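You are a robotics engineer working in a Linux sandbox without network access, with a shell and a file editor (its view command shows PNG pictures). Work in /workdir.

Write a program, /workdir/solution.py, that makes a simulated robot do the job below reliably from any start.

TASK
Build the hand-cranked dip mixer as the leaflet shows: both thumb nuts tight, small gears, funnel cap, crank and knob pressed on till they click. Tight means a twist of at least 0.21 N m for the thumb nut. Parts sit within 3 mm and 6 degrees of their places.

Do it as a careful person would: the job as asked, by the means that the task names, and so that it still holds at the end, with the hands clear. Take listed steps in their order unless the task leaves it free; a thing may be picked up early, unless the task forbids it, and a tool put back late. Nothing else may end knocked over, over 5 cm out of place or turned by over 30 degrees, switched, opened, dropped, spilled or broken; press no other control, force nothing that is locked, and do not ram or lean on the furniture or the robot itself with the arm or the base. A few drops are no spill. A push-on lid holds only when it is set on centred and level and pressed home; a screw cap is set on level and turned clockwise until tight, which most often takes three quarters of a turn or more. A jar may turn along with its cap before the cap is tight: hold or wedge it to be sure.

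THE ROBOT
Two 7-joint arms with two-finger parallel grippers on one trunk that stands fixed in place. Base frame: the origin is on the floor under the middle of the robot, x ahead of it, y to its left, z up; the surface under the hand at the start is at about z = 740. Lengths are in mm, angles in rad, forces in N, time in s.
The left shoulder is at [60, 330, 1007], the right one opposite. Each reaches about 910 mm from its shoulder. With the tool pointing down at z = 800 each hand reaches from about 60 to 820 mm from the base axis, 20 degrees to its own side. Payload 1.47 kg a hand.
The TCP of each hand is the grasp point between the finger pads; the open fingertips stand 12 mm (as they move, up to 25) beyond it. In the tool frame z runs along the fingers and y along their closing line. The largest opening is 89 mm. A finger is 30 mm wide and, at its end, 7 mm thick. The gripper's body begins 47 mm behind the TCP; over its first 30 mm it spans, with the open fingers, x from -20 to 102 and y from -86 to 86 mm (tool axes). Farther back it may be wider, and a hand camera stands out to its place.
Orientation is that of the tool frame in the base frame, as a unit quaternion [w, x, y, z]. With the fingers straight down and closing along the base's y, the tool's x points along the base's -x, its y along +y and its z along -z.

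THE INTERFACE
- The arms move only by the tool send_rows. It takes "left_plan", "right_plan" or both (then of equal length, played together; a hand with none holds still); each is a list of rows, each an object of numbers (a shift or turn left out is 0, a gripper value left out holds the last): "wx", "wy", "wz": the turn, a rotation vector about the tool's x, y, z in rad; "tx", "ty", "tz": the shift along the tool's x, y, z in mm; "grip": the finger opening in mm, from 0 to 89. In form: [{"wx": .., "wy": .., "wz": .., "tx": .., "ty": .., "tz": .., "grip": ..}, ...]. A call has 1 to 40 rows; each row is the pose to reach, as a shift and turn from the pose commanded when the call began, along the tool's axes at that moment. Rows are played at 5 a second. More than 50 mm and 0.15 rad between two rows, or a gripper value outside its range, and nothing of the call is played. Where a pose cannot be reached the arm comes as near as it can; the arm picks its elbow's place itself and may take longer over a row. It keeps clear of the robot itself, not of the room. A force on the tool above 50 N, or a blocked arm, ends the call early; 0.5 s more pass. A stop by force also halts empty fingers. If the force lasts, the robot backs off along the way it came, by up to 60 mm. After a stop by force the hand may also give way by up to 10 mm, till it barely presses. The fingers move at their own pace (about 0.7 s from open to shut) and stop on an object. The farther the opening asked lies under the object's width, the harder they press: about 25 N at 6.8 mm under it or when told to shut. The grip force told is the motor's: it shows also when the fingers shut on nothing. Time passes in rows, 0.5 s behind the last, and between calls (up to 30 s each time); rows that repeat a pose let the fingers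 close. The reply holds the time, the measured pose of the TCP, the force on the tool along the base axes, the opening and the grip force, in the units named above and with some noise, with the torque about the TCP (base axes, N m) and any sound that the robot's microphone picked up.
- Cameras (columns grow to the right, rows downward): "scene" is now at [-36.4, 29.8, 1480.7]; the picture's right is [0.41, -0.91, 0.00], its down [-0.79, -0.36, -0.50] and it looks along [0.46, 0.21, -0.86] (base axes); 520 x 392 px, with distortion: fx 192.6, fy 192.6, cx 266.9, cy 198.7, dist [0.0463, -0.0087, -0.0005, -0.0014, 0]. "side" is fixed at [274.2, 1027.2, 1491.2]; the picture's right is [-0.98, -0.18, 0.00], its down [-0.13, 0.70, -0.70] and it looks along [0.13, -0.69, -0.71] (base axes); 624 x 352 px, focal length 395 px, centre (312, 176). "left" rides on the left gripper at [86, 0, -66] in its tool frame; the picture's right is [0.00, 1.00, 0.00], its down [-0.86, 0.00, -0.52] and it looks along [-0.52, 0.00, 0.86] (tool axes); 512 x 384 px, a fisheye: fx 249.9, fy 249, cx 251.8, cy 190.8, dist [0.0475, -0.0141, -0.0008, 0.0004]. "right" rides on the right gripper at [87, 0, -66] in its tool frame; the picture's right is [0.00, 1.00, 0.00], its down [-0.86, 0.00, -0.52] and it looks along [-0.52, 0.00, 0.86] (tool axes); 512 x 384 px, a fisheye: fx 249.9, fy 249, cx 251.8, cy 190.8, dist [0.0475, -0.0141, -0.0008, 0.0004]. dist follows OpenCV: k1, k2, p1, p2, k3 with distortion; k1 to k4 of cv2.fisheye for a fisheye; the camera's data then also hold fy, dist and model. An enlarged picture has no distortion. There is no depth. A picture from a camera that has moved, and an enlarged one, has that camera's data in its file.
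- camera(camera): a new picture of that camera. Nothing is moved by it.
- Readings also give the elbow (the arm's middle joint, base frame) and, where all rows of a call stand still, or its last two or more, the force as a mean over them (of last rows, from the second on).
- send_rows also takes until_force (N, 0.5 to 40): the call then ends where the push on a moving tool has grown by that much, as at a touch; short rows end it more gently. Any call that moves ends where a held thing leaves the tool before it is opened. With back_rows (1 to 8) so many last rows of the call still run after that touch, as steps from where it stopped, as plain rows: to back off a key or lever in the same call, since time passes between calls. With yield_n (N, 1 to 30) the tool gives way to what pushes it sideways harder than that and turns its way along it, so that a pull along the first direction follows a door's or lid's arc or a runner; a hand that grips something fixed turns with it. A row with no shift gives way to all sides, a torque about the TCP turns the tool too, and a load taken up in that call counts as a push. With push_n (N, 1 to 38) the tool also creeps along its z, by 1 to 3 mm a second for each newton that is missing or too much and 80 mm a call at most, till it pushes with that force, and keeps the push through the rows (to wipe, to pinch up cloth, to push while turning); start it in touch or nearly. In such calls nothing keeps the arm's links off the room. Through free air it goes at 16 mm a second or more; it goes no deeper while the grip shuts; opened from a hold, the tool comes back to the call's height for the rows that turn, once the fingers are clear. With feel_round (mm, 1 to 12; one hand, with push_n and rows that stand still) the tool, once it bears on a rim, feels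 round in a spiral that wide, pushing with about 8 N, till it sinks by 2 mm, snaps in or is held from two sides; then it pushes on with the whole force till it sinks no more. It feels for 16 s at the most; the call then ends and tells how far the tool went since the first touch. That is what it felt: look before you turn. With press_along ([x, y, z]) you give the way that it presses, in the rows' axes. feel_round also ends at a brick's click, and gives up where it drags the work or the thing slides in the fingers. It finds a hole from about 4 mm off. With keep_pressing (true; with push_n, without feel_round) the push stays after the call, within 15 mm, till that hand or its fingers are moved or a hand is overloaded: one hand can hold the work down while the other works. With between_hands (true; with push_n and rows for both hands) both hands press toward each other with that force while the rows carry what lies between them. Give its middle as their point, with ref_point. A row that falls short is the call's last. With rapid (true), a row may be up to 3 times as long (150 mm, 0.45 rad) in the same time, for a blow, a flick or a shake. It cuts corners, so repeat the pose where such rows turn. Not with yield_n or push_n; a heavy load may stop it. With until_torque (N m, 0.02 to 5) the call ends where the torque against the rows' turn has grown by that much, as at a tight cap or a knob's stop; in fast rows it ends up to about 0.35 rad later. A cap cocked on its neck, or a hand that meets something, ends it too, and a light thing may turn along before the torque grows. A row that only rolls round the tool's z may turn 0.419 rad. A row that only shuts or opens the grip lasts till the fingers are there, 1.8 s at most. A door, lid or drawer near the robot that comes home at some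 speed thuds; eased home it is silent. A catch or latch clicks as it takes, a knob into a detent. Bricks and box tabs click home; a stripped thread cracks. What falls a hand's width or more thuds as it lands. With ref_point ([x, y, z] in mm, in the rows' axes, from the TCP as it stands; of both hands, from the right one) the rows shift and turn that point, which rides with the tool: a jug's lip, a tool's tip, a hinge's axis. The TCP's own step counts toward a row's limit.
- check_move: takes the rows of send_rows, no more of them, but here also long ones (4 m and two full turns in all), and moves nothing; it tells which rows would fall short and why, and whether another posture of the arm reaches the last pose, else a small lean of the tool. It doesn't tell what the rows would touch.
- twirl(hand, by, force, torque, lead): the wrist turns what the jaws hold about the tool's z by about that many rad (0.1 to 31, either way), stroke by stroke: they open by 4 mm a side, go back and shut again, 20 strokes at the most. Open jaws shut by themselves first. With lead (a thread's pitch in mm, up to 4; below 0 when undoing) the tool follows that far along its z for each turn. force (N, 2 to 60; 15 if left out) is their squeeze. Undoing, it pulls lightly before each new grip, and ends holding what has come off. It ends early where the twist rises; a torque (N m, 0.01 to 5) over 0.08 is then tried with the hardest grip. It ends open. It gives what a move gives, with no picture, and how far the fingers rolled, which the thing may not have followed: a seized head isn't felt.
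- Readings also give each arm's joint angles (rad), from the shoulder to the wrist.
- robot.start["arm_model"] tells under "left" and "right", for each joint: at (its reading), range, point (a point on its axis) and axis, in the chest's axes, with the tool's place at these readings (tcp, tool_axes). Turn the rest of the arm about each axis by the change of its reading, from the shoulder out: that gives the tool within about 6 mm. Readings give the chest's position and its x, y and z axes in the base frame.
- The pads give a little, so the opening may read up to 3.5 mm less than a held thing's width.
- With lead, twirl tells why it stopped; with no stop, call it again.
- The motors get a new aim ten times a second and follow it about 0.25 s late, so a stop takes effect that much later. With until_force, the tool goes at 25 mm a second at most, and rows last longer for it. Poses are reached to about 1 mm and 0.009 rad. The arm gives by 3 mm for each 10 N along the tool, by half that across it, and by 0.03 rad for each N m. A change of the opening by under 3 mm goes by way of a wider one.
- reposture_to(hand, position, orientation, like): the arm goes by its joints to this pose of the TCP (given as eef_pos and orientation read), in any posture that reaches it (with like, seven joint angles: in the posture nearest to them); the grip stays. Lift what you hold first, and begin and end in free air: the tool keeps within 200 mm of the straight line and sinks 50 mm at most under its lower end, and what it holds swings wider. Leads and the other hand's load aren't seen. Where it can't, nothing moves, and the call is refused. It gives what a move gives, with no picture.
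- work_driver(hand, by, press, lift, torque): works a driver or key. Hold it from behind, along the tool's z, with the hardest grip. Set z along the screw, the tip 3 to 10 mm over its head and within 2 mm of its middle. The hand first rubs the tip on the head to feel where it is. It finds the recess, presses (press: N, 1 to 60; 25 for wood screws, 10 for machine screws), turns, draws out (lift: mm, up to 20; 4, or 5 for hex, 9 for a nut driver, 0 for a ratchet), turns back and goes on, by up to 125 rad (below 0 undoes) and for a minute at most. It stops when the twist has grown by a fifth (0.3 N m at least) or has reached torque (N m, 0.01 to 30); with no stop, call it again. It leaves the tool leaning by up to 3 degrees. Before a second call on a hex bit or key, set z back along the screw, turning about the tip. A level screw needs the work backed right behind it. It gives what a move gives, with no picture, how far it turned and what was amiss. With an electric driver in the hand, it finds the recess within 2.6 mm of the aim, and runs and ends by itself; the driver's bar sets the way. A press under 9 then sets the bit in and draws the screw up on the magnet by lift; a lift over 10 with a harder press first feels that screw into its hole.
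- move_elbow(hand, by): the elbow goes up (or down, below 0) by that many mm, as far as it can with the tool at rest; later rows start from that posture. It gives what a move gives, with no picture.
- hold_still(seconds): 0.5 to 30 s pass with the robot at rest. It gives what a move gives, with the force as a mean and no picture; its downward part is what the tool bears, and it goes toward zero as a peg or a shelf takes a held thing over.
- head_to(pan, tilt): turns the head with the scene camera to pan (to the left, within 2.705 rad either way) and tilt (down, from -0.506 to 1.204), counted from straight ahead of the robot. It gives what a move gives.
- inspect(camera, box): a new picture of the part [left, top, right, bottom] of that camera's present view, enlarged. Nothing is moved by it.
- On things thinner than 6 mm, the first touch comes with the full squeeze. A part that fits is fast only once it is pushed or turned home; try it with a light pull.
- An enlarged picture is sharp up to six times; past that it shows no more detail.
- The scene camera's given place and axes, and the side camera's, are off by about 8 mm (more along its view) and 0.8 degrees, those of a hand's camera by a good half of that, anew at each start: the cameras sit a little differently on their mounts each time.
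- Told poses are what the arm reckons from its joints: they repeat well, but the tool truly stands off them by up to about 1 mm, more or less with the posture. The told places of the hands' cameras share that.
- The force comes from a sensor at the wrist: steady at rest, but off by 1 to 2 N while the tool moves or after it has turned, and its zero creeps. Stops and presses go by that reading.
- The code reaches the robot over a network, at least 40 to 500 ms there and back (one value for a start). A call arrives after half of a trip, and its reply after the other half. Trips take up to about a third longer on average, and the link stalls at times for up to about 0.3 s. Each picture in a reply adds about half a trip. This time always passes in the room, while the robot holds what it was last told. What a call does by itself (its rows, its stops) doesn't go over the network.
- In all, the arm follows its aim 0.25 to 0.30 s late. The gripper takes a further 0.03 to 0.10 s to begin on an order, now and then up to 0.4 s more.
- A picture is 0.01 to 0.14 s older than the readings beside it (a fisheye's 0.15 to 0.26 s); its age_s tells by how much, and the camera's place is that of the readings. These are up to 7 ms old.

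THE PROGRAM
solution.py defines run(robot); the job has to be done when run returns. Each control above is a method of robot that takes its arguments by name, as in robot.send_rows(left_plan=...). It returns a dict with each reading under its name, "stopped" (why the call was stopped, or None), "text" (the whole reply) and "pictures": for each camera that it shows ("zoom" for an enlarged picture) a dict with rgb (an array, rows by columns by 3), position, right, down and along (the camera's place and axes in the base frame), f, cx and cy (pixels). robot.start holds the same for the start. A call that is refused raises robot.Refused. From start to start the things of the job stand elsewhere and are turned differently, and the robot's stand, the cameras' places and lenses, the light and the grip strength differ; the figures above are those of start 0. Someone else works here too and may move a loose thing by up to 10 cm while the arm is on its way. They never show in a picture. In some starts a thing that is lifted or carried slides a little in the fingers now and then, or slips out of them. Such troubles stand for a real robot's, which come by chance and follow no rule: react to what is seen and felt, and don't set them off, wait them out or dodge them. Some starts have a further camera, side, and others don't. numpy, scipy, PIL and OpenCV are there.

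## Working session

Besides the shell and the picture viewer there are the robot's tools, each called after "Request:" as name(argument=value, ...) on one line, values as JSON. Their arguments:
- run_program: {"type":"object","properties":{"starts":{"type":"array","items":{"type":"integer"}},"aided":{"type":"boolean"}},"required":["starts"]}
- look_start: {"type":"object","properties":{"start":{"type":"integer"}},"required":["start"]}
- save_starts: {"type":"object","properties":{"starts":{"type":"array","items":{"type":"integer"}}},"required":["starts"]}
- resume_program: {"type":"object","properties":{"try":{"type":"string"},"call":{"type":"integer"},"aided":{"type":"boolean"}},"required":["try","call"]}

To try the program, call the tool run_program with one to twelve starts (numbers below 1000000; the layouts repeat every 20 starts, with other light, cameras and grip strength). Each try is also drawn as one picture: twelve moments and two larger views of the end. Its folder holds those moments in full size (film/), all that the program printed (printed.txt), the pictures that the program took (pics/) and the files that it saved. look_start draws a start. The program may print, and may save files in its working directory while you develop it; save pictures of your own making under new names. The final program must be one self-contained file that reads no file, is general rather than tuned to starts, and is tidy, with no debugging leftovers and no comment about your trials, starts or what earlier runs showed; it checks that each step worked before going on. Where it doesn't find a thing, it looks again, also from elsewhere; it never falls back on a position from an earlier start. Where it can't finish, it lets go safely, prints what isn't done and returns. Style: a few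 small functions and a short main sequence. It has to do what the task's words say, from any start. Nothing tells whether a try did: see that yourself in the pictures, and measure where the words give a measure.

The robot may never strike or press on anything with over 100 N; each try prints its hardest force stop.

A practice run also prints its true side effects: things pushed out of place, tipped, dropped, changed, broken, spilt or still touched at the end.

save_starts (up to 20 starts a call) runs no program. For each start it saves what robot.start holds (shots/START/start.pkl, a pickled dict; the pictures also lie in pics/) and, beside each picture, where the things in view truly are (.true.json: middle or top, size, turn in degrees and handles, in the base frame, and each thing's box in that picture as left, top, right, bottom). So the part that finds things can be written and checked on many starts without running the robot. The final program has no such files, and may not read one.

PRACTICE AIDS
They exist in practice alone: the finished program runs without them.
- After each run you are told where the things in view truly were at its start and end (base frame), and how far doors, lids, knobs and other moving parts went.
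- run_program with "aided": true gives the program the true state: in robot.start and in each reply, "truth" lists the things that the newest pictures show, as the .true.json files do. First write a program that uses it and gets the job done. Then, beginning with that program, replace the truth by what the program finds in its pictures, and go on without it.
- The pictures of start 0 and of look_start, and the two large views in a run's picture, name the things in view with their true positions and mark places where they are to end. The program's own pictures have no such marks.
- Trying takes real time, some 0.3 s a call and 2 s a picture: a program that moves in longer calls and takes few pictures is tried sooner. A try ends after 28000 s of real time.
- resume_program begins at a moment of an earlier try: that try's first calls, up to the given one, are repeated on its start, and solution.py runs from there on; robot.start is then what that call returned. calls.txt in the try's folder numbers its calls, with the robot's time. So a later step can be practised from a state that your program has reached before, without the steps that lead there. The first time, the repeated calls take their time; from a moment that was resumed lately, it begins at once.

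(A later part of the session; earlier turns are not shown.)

View /workdir/runs/015_start42/film.png

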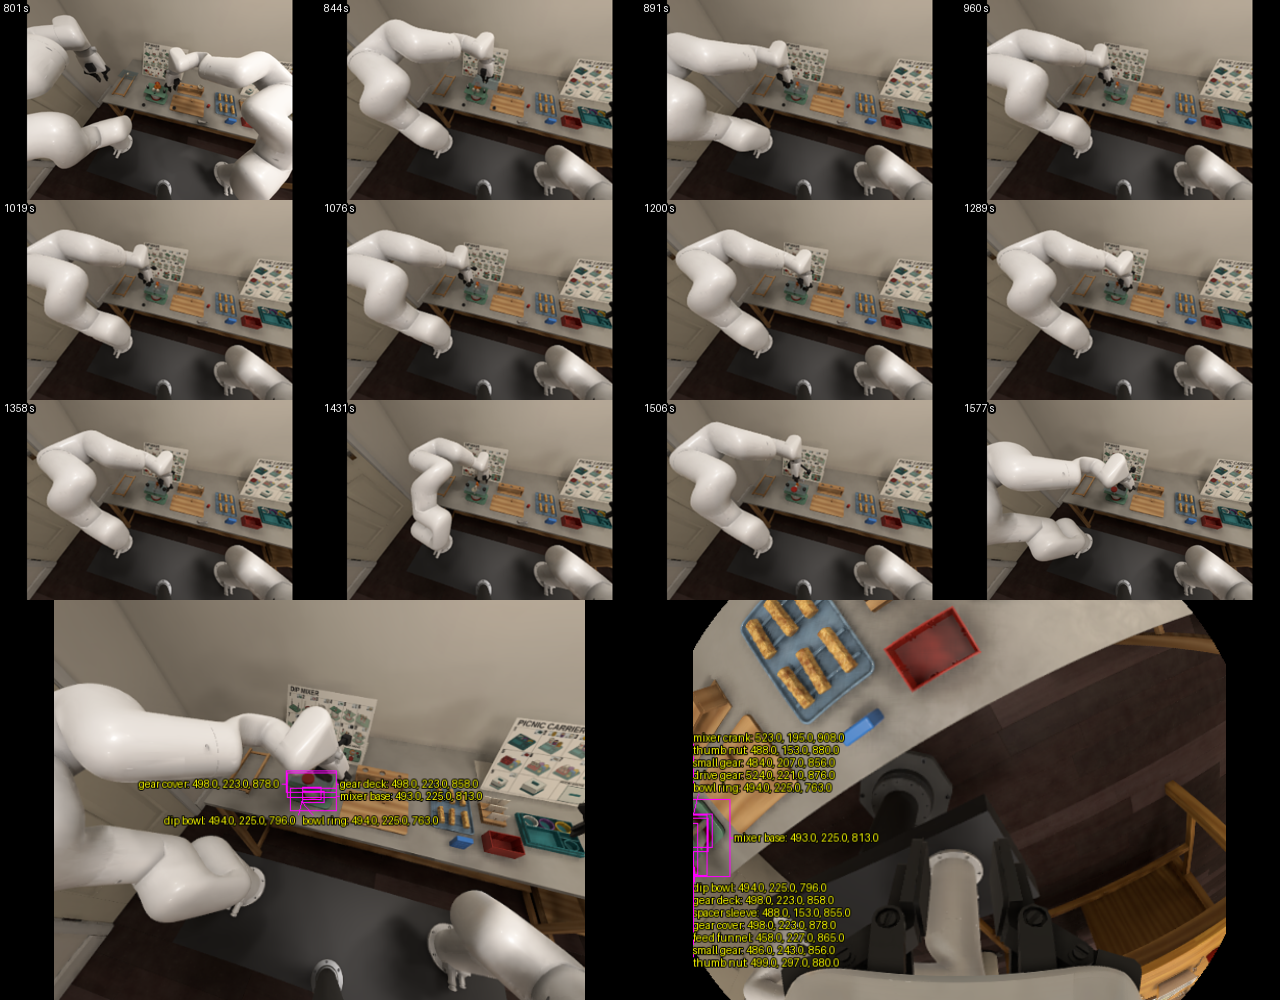

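```bash
cd /workdir; ls; ls src dev runs | head -100; wc -l src/*.py; cat src/i_work.py
```

```text
__pycache__
dev
pics
runs
shots
solution.py
src
start0
dev:
S
all0.png
all1.png
ba.py
base_lib.py
build.sh
cal_ba.pkl
circ.py
circ2.py
close12.pkl
col.py
d12.pkl
det0.pkl
det1.pkl
det10.pkl
det11.pkl
det12.pkl
det13.pkl
det14.pkl
det15.pkl
det16.pkl
det17.pkl
det18.pkl
det19.pkl
det2.pkl
det3.pkl
det4.pkl
det5.pkl
det6.pkl
det7.pkl
det8.pkl
det9.pkl
dims.py
ed.py
fing.pkl
fing.py
frozen
fv.py
g.py
gba.py
j12.pkl
kin.py
leaf.py
leafA.png
leafAs.png
leafB.png
lf.py
lg.sh
lib.py
libf.py
m0.png
m1.png
m2.png
m3.png
m4.png
mini.py
models0.py
mosaic.py
mounts.pkl
o.png
o1.png
o2.png
or0.png
or1.png
or10.png
or11.png
or12.png
or13.png
or14.png
or15.png
or16.png
or17.png
or18.png
or19.png
or2.png
or3.png
or4.png
or5.png
or6.png
or7.png
or8.png
or9.png
ortho.py
resume.sh
rz.py
sc0.pkl
sc1.pkl
sc10.pkl
sc11.pkl
sc12.pkl
sc13.pkl
sc14.pkl
sc15.pkl
sc16.pkl
sc17.pkl
sc18.pkl
sc19.pkl
sc2.pkl
sc3.pkl
   64 src/a_geom.py
  115 src/b_shape.py
   63 src/c_parts.py
  120 src/d_view.py
  125 src/e_map.py
  145 src/f_arm.py
  198 src/g_scene.py
  140 src/h_plan.py
  245 src/i_work.py
 1215 total


# ---------------------------------------------------------------- the job

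class Builder:
    def __init__(self, robot):
        self.arms, self.scene, self.whim = [Arm(robot, 'left'), Arm(robot, 'right')], Scene(), 0

    def room(self, *but):
        return Room(thing for thing in self.scene.things if thing not in but)

    def go(self, arm, goal):
        stops = route(arm, goal, self.room(arm.load))
        for joints in stops:
            reply = arm.jump(goal if joints is stops[-1] else arm.chain(joints)[0], joints)
            if reply['stopped']:
                raise Trouble(reply['stopped'])

    def park(self, arm):
        place = np.array([330, 500 * np.sign(arm.points[0][1]), 1060])
        if np.linalg.norm(arm.tool[:3, 3] - place) > 30:
            self.go(arm, arm.nearest(pose(place, yaw * Z) @ DOWN for yaw in circle(12)))

    def travel(self, arm, goal):
        """Takes the hand to the goal, with the other one out of the way."""
        self.park(self.arms[arm.side == 'left'])
        self.go(arm, goal)

    # -------- looking

    def glances(self, spots):
        """Wide pictures from high above the table: from each (x, y) towards each (x, y), the fingers out of view."""
        views = []
        for eye, target in spots:
            eye, target, arm = np.r_[eye, 1120.0], np.r_[target, TABLE], self.arms[int(np.mean([eye[1], target[1]]) < 0)]
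            goal = arm.nearest(pose(eye, np.cross(-Z, unit(target - eye))) @ pose(turn=yaw * Z) @ DOWN
                               @ pose(turn=0.245 * Y) @ pose(-CAMERA) for yaw in circle(12))
            if goal is not None:
                if arm.width < 80:
                    arm.grip(89)
                self.travel(arm, goal)
                views.append(arm.look(target, 0.455 * np.linalg.norm(target - eye)))
        return views

    def sweep(self):
        rows = ((270, 250), (380, 380), (490, 530), (600, 680))
        return self.glances(((x, y), (ahead, y)) for k, y in enumerate((-360, -220, -80, 60, 200, 340, 480, 620))
                            for x, ahead in rows[::(-1) ** k])

    def scan(self, point):
        """Looks afresh at what is round the point."""
        middle = np.clip(point[:2], (310, -350), (560, 600))
        views = self.glances((middle + shift, point[:2]) for shift in np.array([(-1, -1), (1, -1), (0, 0), (1, 1), (-1, 1)]) * 65)
        self.scene.update(views, (point[:2] - 170, point[:2] + 170))

    def calibrate(self, arm, T):
        """Corrects the pose of the hand's camera from pictures of the base all round; tells whether they agreed."""
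        middle, shape = T[:3, 3] + 60 * Z, SHAPES['base']
        out = unit((middle - arm.points[0]) * [1, 1, 0])
        stations = [(150, -2.1), (150, 0), (150, 2.1), (240, 2.1), (240, 0), (240, -2.1)]
        for lean in (0, 0.2, 0.4, 0.6):
            goals = [pose(middle, lean * np.cross(out, Z)) @ pose(turn=(np.arctan2(-out[1], -out[0]) + yaw) * Z) @ DOWN
                     @ pose(-distance * Z) for distance, yaw in stations]
            if all(arm.solve(goal) is not None for goal in goals):
                break
        views = []
        for goal in goals:
            self.travel(arm, goal)
            views.append(arm.look(middle - 30 * Z, 115))
        arm.mount[:] = np.eye(4)
        T, _ = fit(shape, T, views, [6, 6, 0.3, 0.001, 0.001, 0.04, 3, 3, 5, 0.006, 0.006, 0.006], [16, 10, 5, 2], T)
        return all(fit(shape, T, [view], [0.2] * 3 + [0.001] * 3, [2])[1] > 0.35 for view in views)

    def get_bearings(self):
        views = self.sweep()
        guesses = Map(views, (250, -150), (750, 400)).candidates(SHAPES['base'], 'green', [(0, 0, 0)], circle(120)[:60], range(-10, 11, 5))
        if not guesses:
            raise Trouble('the base is not in sight')
        T = raised(guesses[0][0], TABLE - guesses[0][0][2, 3])
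        self.scene.things = [Thing('base', T)]
        agreed = all(self.calibrate(arm, T) for arm in self.arms)
        self.scene.things = []
        self.scene.update(views, AREA)
        if not agreed or self.scene.missing('base'):
            raise Trouble('the pictures of the base do not agree')
        base, = self.scene.of('base')
        base.T = base.T @ pose(turn=np.pi * Z * (base.T[0, 1] < 0))

    def close_views(self, arm, tool, thing, point, radius):
        """Two pictures, from near the tool's pose, of what the thing shows within radius of the point."""
        lines = apply(thing.T, thing.shape.outline(apply(inv(thing.T), apply(tool, CAMERA - 70 * Z)))[:, :3])
        lines = lines[np.argsort(np.linalg.norm(lines - point, axis=1))]
        lines = lines[:max(20, np.sum(np.linalg.norm(lines - point, axis=1) < radius))]
        blockers, views = self.scene.blockers(point, radius, thing, arm.load), []
        for goal in viewpoints(arm, tool, CHANCE.permutation(lines)[:60], blockers, self.room(arm.load)):
            self.travel(arm, goal)
            views.append(arm.look(point, radius))
        return views

    def examine(self, arm, tool, thing):
        """Measures the thing's pose from close by."""
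        views = self.close_views(arm, tool, thing, thing.centre, thing.shape.radius + 12)
        if self.scene.measure(thing, views) < 0.3:
            raise Lost(f'the {thing.kind} is not where it was')

    def examine_load(self, arm):
        """Measures how the thing sits in the fingers."""
        thing, view = arm.load, arm.look(arm.load.centre, arm.load.shape.radius + 8, loaded=False)
        frame = arm.tool @ pose(15 * Z)
        tries = [(thing.T, [0.6, 0.6, 0.3, 0.002, 0.002, 0.03], 0.04), (thing.T, [1.5, 0.6, 1.5, 0.02, 0.06, 0.03], 0)]
        match = self.scene.adjust(thing, [view], tries, [6, 3, 1.2], frame)
        arm.held = inv(arm.tool) @ thing.T
        if match < 0.25:
            raise Trouble(f'the {thing.kind} is not in the fingers as it should be')

    # -------- taking and giving

    def fetch(self, thing, seats, steepest=np.pi):
        """Picks the thing up in a way that suits one of the seats, and returns the arm; None if there is no way."""
        plan = choose(self.arms, thing, seats, self.room(thing), steepest, self.whim)
        if plan:
            plan.arm.grip(plan.grip.width + 2 * SPARE)
            self.examine(plan.arm, plan.take @ plan.grip.T, thing)
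            plan = choose([plan.arm], thing, seats, self.room(thing), steepest, self.whim)
        if not plan:
            return None
        arm, tool = plan.arm, plan.take @ plan.grip.T
        arm.grip(plan.grip.width + 2 * SPARE)
        self.travel(arm, self.room().backed(arm, tool, -tool[:3, 2]))
        view = arm.look(thing.centre, thing.shape.radius + 12)
        if self.scene.adjust(thing, [view], [(thing.T, [0.2] * 3 + [0.002] * 3, 0)], [2]) < 0.25:
            raise Lost(f'the {thing.kind} has been moved')
        arm.move(tool @ pose(-6 * Z), step=5, until_force=5)
        arm.move(tool, step=2, until_force=4)
        if gap(arm.tool, tool)[0] > 2.5:
            raise Trouble(f'the fingers met something on their way to the {thing.kind}')
        arm.grip(0)
        if not -4.5 < arm.width - plan.grip.width < 2.5 or arm.width < 0.5:
            raise Lost(f'the fingers did not close on the {thing.kind}')
        off = (inv(tool) @ arm.tool)[:3, 3] * [1, 0, 1]
        arm.load, arm.held, arm.gripped = thing, pose(-off) @ inv(plan.grip.T), arm.width
        arm.move(self.room(thing).backed(arm, arm.tool, Z), step=8)
        self.examine_load(arm)
        return arm

    def aim(self, arm, seats):
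        """The pose, at one of the seats, that the load is best given as it is held now."""
        poses = [T for seat in seats for T in alike(arm.load.kind, raised(seat, 2))]
        option = handiest([arm], Grip(0, inv(arm.held), arm.width, 0), poses, self.room(arm.load), 40, self.whim)
        if not option:
            raise Trouble(f'the {arm.load.kind} cannot be set down as it is held')
        return raised(option[arm][1], -2)

    def lower(self, arm, seat, force=5):
        """Brings the load over the seat and lowers it till it bears; tells how far above the seat it is then."""
        self.travel(arm, self.room(arm.load).backed(arm, seat @ inv(arm.held), Z))
        self.examine_load(arm)
        goal = seat @ inv(arm.held)
        for _ in range(2):
            arm.move(raised(goal, arm.tool[2, 3] - goal[2, 3]))
        arm.move(raised(goal, -3), step=2, until_force=force)
        return arm.load.T[2, 3] - seat[2, 3]

    def release(self, arm):
        arm.load = None
        arm.grip(arm.width + 2 * SPARE)
        arm.move(self.room().backed(arm, arm.tool, -arm.tool[:3, 2]), step=8)

    def set_down(self, arm):
        thing = arm.load
        seat = self.aim(arm, self.scene.free_places(thing))
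        self.lower(arm, seat, 3)
        self.release(arm)
        self.scan(thing.centre)

    def set_aside(self, thing):
        was = thing.centre
        arm = self.fetch(thing, self.scene.free_places(thing))
        if arm is None:
            raise Trouble(f'the {thing.kind} cannot be taken')
        self.set_down(arm)
        self.scan(was)

    # -------- building

    def find(self, kind):
        """A loose part of this kind with nothing on it."""
        if not any(thing.loose for thing in self.scene.of(kind)):
            self.scene.update(self.sweep(), AREA)
        loads = {thing: [other for other in self.scene.things if other.loose and other is not thing and other.lies_on(thing)]
                 for thing in self.scene.of(kind) if thing.loose}
        if not loads:
            raise Trouble(f'no {kind} is in sight')
        thing = min(loads, key=lambda thing: len(loads[thing]))
        if loads[thing]:
            self.set_aside(max(loads[thing], key=lambda other: other.centre[2]))
            return self.find(kind)
        return thing

    def build_in(self, step):
        steepest = 0 if step.kind == 'nut' else 0.4 if step.kind in CLICKING else np.pi
        thing = self.find(step.kind)
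        arm = self.fetch(thing, [self.scene.seat(step)[0]], steepest)
        if arm is None:
            self.set_aside(thing)
            raise Trouble(f'the {step.kind} had to be put down for a better grip')
        seat, mate = self.scene.seat(step)
        given = inv(seat) @ self.aim(arm, [seat])
        point = seat[:3, 3] + step.entry * Z * (thing.shape.radius < 60)
        views = self.close_views(arm, seat @ given @ inv(arm.held), mate, point, max(35, 1.1 * thing.shape.radius))
        arm.load.T = raised(arm.load.T, 1000)
        if self.scene.adjust_mixer(views, point) < 0.25:
            raise Trouble('the mixer is not where it was')
        self.scene.adjust(mate, views, [(mate.T, [0.6, 0.6, 0.3, 0.001, 0.001, 0.02 * (mate.kind == 'crank') + 0.002], 0)], [2.5, 1.2], pose(point))
        seat, _ = self.scene.seat(step)
        arm.heard = ''
        height = self.lower(arm, seat @ given)
        log('HEIGHT', height)
        if height > 3 and step.kind not in CLICKING + ('nut',):
            arm.move(arm.tool, wait=1, push_n=8, feel_round=3, press_along=(-arm.tool[2, :3]).tolist())
            arm.move(raised(arm.tool, seat[2, 3] - 3 - (thing.T @ inv(given))[2, 3]), step=2, until_force=5)
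        if step.kind in CLICKING:
            for force in (8, 12, 18, 26, 34):
                if 'snap' not in arm.heard:
                    arm.move(raised(arm.tool, -20), step=1.5, until_force=force)
                    log('HEIGHT', thing.T[2, 3] - seat[2, 3], arm.heard)
        tool = arm.tool
        if step.kind == 'nut':
            arm.load = None
            for _ in range(14):
                reply = arm.do('twirl', hand=arm.side, by=6.3, force=20, torque=0.28, lead=1.25)
                log('NUT', self.scene.adjust(thing, [arm.look(thing.centre, 25)], [(thing.T @ pose(turn=t * Z), [0.3, 0.3, 3, 0.002, 0.002, 0.08], 0) for t in (0, .17, -.17)], [4, 2, 1]), thing.T[2, 3] - seat[2, 3])
                if 'twist' in reply['text'] or 'torque' in str(reply['stopped']):
                    break
        self.release(arm)
        thing.T = seat
        self.examine(arm, tool, thing)
        thing.step = step


def run(robot):
    builder = Builder(robot)
    builder.get_bearings()
    for step in STEPS:
        builder.build_in(step)
```

```bash
cd /workdir; cat src/a_geom.py src/b_shape.py src/c_parts.py
```

```text
import collections
import functools
import itertools

import cv2
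import numpy as np
from scipy import ndimage
from scipy.spatial import Delaunay, cKDTree
from scipy.spatial.transform import Rotation

# ---------------------------------------------------------------- poses (4 x 4, mm and rad)

X, Y, Z = np.eye(3)
TABLE = 740.0
CHANCE = np.random.default_rng(0)


def pose(shift=(0, 0, 0), turn=(0, 0, 0)):
    T = np.eye(4)
    T[:3, :3] = cv2.Rodrigues(np.array(turn, float))[0]
    T[:3, 3] = shift
    return T


DOWN = pose(turn=np.pi * Y)
inv = np.linalg.inv


def unit(v):
    return v / (np.linalg.norm(v, axis=-1, keepdims=True) + 1e-12)


def circle(count):
    return np.arange(count) * 2 * np.pi / count


def apply(T, points):
    return points @ T[:3, :3].T + T[:3, 3]


def turn_of(T):
    return Rotation.from_matrix(T[:3, :3]).as_rotvec()


def yaw_of(T):
    return np.arctan2(T[1, 0], T[0, 0])


def angle(a, b):
    return np.arccos(np.clip(unit(a) @ unit(b), -1, 1))


def raised(T, dz):
    return pose(dz * Z) @ T


def turned(T, turn, point):
    """T turned about a point, both given in the base frame."""
    return pose(point, turn) @ pose(-np.asarray(point)) @ T


def gap(A, B):
    """Distance and angle between two poses."""
    return np.linalg.norm(A[:3, 3] - B[:3, 3]), np.linalg.norm(turn_of(inv(A) @ B))


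# ---------------------------------------------------------------- shapes of the parts

def lathe(*profile, at=(0, 0)):
    """A turned solid; the profile lists radius, height, radius, height, ... from the bottom up."""
    return 'lathe', np.array(at, float), np.reshape(profile, (-1, 2)).astype(float)


def prism(outline, bottom, top):
    return 'prism', np.array(outline, float), (bottom, top)


def wire(*points):
    return 'wire', np.array(points, float), None


def oblong(half_x, half_y, corner=0.0, at=(0, 0)):
    arc = np.linspace(0, np.pi / 2, 7 if corner else 1)
    return np.vstack([np.c_[np.cos(arc + k * np.pi / 2), np.sin(arc + k * np.pi / 2)] * corner
                      + np.multiply(signs, (half_x - corner, half_y - corner))
                      for k, signs in enumerate(((1, 1), (-1, 1), (-1, -1), (1, -1)))]) + at


def lobed(radius, depth, count):
    turn = circle(8 * count)
    return np.c_[np.cos(turn), np.sin(turn)] * (radius + depth * np.cos(count * turn))[:, None]


def along(path, spacing):
    """Evenly spread points on a polyline, with their tangents."""
    steps = np.diff(path, axis=0)
    ends = np.r_[0, np.cumsum(np.linalg.norm(steps, axis=1))]
    count = max(1, int(ends[-1] / spacing))
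    s = (np.arange(count) + 0.5) * ends[-1] / count
    i = np.searchsorted(ends, s) - 1
    return np.hstack([path[i] + unit(steps[i]) * (s - ends[i])[:, None], unit(steps[i])])


class Shape:
    """Solids less bores. Smooth solids show only their contours, and bulk only hides and takes up room."""
    CELL = 0.5

    def __init__(self, solids, bores=(), smooth=(), bulk=(), lobes=0):
        self.solids, bulk = (*solids, *smooth), (*smooth, *bulk)
        self.round = lobes > 0 or all(kind == 'lathe' and not plan.any() for kind, plan, _ in solids)
        self.turns = circle(lobes or 24) if self.round else [0]
        paths = [path for piece in (*solids, *bores) for path in self.rims(piece)]
        corners = np.vstack(paths + [path for piece in bulk for path in self.rims(piece)])
        self.low, self.high = corners.min(0), corners.max(0)
        self.centre, self.radius = (self.low + self.high) / 2, np.linalg.norm(self.high - self.low) / 2
        self.spacing = self.radius ** 0.5 / 3.5
        self.edges = np.vstack([along(path, self.spacing) for path in paths])
        self.origin = self.low - 2
        grid = self.fill((*solids, *bulk), bores)
        self.core = ndimage.binary_erosion(grid)
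        skin = np.argwhere(grid & ~self.core)
        skin = skin[CHANCE.permutation(len(skin))]
        blocks = skin // (4 if self.radius < 60 else 8) @ [10 ** 6, 10 ** 3, 1]
        self.skin = skin[np.unique(blocks, return_index=True)[1]] * self.CELL + self.origin
        self.tree, self.sparse = cKDTree(self.skin), self.skin[CHANCE.permutation(len(self.skin))[:600]]

    @staticmethod
    def rims(piece):
        kind, plan, heights = piece
        if kind == 'wire':
            return [plan]
        if kind == 'prism':
            return [np.c_[np.vstack([plan, plan[:1]]), np.full(len(plan) + 1, z)] for z in heights]
        turn = np.linspace(0, 2 * np.pi, 145)
        return [np.c_[plan + r * np.c_[np.cos(turn), np.sin(turn)], np.full(145, z)] for r, z in heights]

    def fill(self, solids, bores):
        nx, ny, nz = np.ceil((self.high + 2 - self.origin) / self.CELL).astype(int)
        layers = np.zeros((nz, ny, nx), np.uint8)
        cells = lambda xy: np.round((xy - self.origin[:2]) / self.CELL * 16).astype(np.int32)
        for layer, z in zip(layers, self.origin[2] + self.CELL * np.arange(nz)):
            for value, pieces in ((1, solids), (0, bores)):
                for kind, plan, heights in pieces:
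                    if kind == 'prism' and heights[0] <= z <= heights[1]:
                        cv2.fillPoly(layer, [cells(plan)], value, shift=4)
                    elif kind == 'lathe' and heights[0, 1] <= z <= heights[-1, 1]:
                        r = np.interp(z, heights[:, 1], heights[:, 0]) / self.CELL + 0.5 - value
                        cv2.circle(layer, cells(plan).tolist(), int(16 * r), value, -1, shift=4)
        return layers.T > 0

    def contains(self, points):
        cells = np.clip(np.rint((points - self.origin) / self.CELL).astype(int), 0, np.array(self.core.shape) - 1)
        return self.core[cells[..., 0], cells[..., 1], cells[..., 2]]

    def hides(self, points, eye):
        """Which of the points this shape hides from the eye, all in its own frame."""
        rays = unit(eye - points)
        with np.errstate(divide='ignore', invalid='ignore'):
            bounds = np.sort([(self.low - points) / rays, (self.high - points) / rays], axis=0)
        near, far = np.maximum(bounds[0].max(1), 0.5), bounds[1].min(1)
        hidden = far > near
        if hidden.any():
            reach = np.linspace(near[hidden], far[hidden], 64).T
            hidden[hidden] = self.contains(points[hidden, None] + rays[hidden, None] * reach[..., None]).any(1)
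        return hidden

    def outline(self, eye):
        """Points and tangents of the edges and of the round walls' contours that the eye sees."""
        lines = [self.edges]
        for _, axis, profile in (piece for piece in self.solids if piece[0] == 'lathe'):
            dx, dy = eye[:2] - axis
            for (r0, z0), (r1, z1) in zip(profile, profile[1:]):
                lean = (r0 + (r1 - r0) * (eye[2] - z0) / max(z1 - z0, 1e-6)) / (np.hypot(dx, dy) + 1e-6)
                for side in (-1, 1) if z1 - z0 > 2 and abs(lean) < 1 else ():
                    turn = np.arctan2(dy, dx) + side * np.arccos(lean)
                    out = np.array([np.cos(turn), np.sin(turn)])
                    lines.append(along(np.array([[*axis + r0 * out, z0], [*axis + r1 * out, z1]]), self.spacing))
        lines = np.vstack(lines)
        return lines[~self.hides(lines[:, :3], eye)]


def holes(thickness, *places):
    return [lathe(r, 0, r, thickness, at=(x, y)) for r, x, y in places]


POSTS, WHISKS, AXLE, SPOUT = ((-72, 0), (72, 0)), ((-17.5, -10), (17.5, -10)), (0, 30.7), (0, -36)

SHAPES = dict(
    base=Shape([prism(oblong(95, 62, 22), 4, 11), lathe(38.5, 15, 38.5, 20),
                *(lathe(9, 15, 9, 96, 3.9, 96, 3.9, 144.5, 2.9, 146, at=post) for post in POSTS)],
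               bulk=[prism(oblong(92, 59, 20), 0, 15)]),
    ring=Shape([lathe(47.8, 0, 47.8, 14)], [lathe(40.6, 0, 40.6, 11.5, 42.2, 14)]),
    bowl=Shape([lathe(37.8, 0, 39.3, 14, 49.2, 50, 51, 70.5)], [lathe(35.4, 5, 46.5, 50, 48.5, 70.5)]),
    deck=Shape([prism(oblong(90, 58, at=(0, 4)), 0, 7), lathe(6, 7, 6, 42, 4, 44, at=AXLE)],
               holes(7, *((4.7, *post) for post in POSTS), *((13, *whisk) for whisk in WHISKS), (7.5, *SPOUT))),
    whisk=Shape([lathe(2.3, 42, 2.3, 64, 11.5, 64, 11.5, 71.5, 15.8, 71.5, 15.8, 74.5, 5.9, 74.5, 5.9, 89, 4.4, 91)],
                smooth=[lathe(3, 0, 9.5, 6, 9.5, 26, 2.3, 42)]),
    small_gear=Shape([lathe(10.1, 0, 10.1, 17.7, 9.3, 19)], [lathe(6, 0, 6, 16)],
                     bulk=[lathe(16, 0, 16, 8, 10, 11)]),
    washer=Shape([lathe(14.8, 0, 14.8, 5.2)], [lathe(6.4, 0, 6.4, 4.2, 7.2, 5.2)]),
    drive_gear=Shape([lathe(26.5, 0, 26.5, 9, 11, 9, 11, 39.7, 9.4, 41.8, 7, 41.8, 7, 53.3, 5.2, 56)],
                     [lathe(6.3, 0, 6.3, 35)], bulk=[lathe(32.5, 0, 32.5, 7, 26, 8.5)]),
    sleeve=Shape([lathe(9.8, 0, 9.8, 24)], [lathe(5.4, 0, 4.5, 1.3, 4.5, 22.7, 5.4, 24)]),
    cover=Shape([prism(oblong(90, 56, at=(0, 4)), 0, 4), prism(oblong(5.7, 10, 2, at=(0, 1.3)), 4, 21)],
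                holes(4, *((4.8, *post) for post in POSTS), (12, *AXLE), (7.3, *SPOUT))),
    nut=Shape([prism(lobed(14.25, 0.55, 12), 4.5, 17)], [lathe(4.15, 0, 4.15, 17)], bulk=[lathe(9, 0, 9, 5)], lobes=12),
    funnel=Shape([lathe(6, 0, 6, 37, 10, 37, 10, 41, 20.7, 52, 20.7, 60.2, 19.7, 61.5)], [lathe(4, 41, 17.1, 52, 17.1, 61.5)]),
    cap=Shape([lathe(24.6, 0, 24.6, 10.5, 23.6, 12)], [lathe(21, 0, 21, 9)]),
    crank=Shape([lathe(13, 0, 13, 18, 11.8, 19.3), lathe(9, 11.5, 9, 19.3, 5, 19.3, 5, 34.5, 3.4, 37, at=(55, 0)),
                 prism(oblong(19, 7.6, at=(31, 0)), 12, 18.6)], [lathe(7, 0, 7, 14)]),
    knob=Shape([lathe(11.2, 0, 11.2, 19, 12.3, 24.5, 11.3, 29.7, 8, 32.5)], [lathe(5, 0, 5, 18)]),
    rack=Shape([prism(oblong(110.5, 24), 70, 78)], holes(78, (13.2, -75, 0), (13.2, 0, 0), (13.2, 75, 0)),
               bulk=[prism(oblong(110.5, 24), 0, 70), prism(oblong(113, 34), 0, 7)]),
    board=Shape([prism(oblong(139.5, 86, 12), 9, 10), prism(oblong(6, 15, at=(31, 54)), 10, 22)],
                bulk=[prism(oblong(139.5, 86, 12), 0, 10), lathe(9, 10, 9, 19, 5, 19, 5, 30, at=(-108, 54))]),
    rails=Shape([*(prism(oblong(6.5, 140, at=(x, 0)), 0, 14) for x in (-54, 54)),
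                 *(prism(oblong(48, 8, at=(0, y)), 0, 8) for y in (-119.5, 119.5))]),
    leaflet=Shape([wire((-210, 130, 3), (-210, 0, 3), (210, 0, 3), (210, 130, 3)), wire((-200, 93, 3), (200, 93, 3))],
                  bulk=[prism(oblong(220, 150, at=(0, 148)), 0, 2)]))

# The leaflet's steps: the part, its place on the base, the part it goes onto, and how far it slides on.
Step = collections.namedtuple('Step', 'kind place mate entry')
STEPS = [Step('ring', (0, 0, 15), 'base', 5), Step('bowl', (0, 0, 20), 'ring', 9), Step('deck', (0, 0, 96), 'base', 50),
         *(Step('whisk', (*at, 31.5), 'deck', 72) for at in WHISKS),
         *(Step('small_gear', (*at, 106), 'whisk', 17) for at in WHISKS),
         Step('washer', (*AXLE, 103), 'deck', 37), Step('drive_gear', (*AXLE, 108), 'deck', 32),
         *(Step('sleeve', (*at, 103), 'base', 43) for at in POSTS), Step('cover', (0, 0, 127), 'base', 37),
         *(Step('nut', (*at, 131), 'base', 15) for at in POSTS), Step('funnel', (*SPOUT, 94), 'deck', 37),
         Step('cap', (*SPOUT, 147), 'funnel', 9), Step('crank', (*AXLE, 150), 'drive_gear', 14),
         Step('knob', (55, AXLE[1], 169.3), 'crank', 18)]
CLICKING = ('small_gear', 'cap', 'crank', 'knob')
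REVERSIBLE = ('ring', 'washer', 'sleeve')

# Where the pads may hold a part: from which height to which, its width there, the place, the closing lines' turns.
Hold = collections.namedtuple('Hold', 'low high width at spins lean', defaults=((0, 0), (0,), 0))
HOLDS = dict(ring=[Hold(6.5, 14, 10, (0, 43), (0, np.pi))], bowl=[Hold(52, 70, 6.4, (0, 44.5), (0, np.pi), -0.19)],
             deck=[Hold(11, 42, 12, AXLE, (0, np.pi, 0.5, -0.5, np.pi + 0.5, np.pi - 0.5))],
             whisk=[Hold(76.5, 89, 11.8)], small_gear=[Hold(8, 18.5, 20.2)], washer=[Hold(-0.5, 5.6, 29.6)],
             drive_gear=[Hold(14, 40, 22)], sleeve=[Hold(4, 24, 19.6)], nut=[Hold(5, 17, 29, (0, 0), (np.pi / 12,))],
             cover=[Hold(6.5, 21, 11.4, (0, -1), (np.pi / 2, -np.pi / 2))], funnel=[Hold(50, 61, 41.4)],
             cap=[Hold(2.5, 11, 49.2)], knob=[Hold(6, 28, 24)],
             crank=[Hold(4, 18, 26, (0, 0), (0, np.pi)), Hold(9, 19, 77, (25.5, 0), (np.pi / 2, -np.pi / 2))])
```

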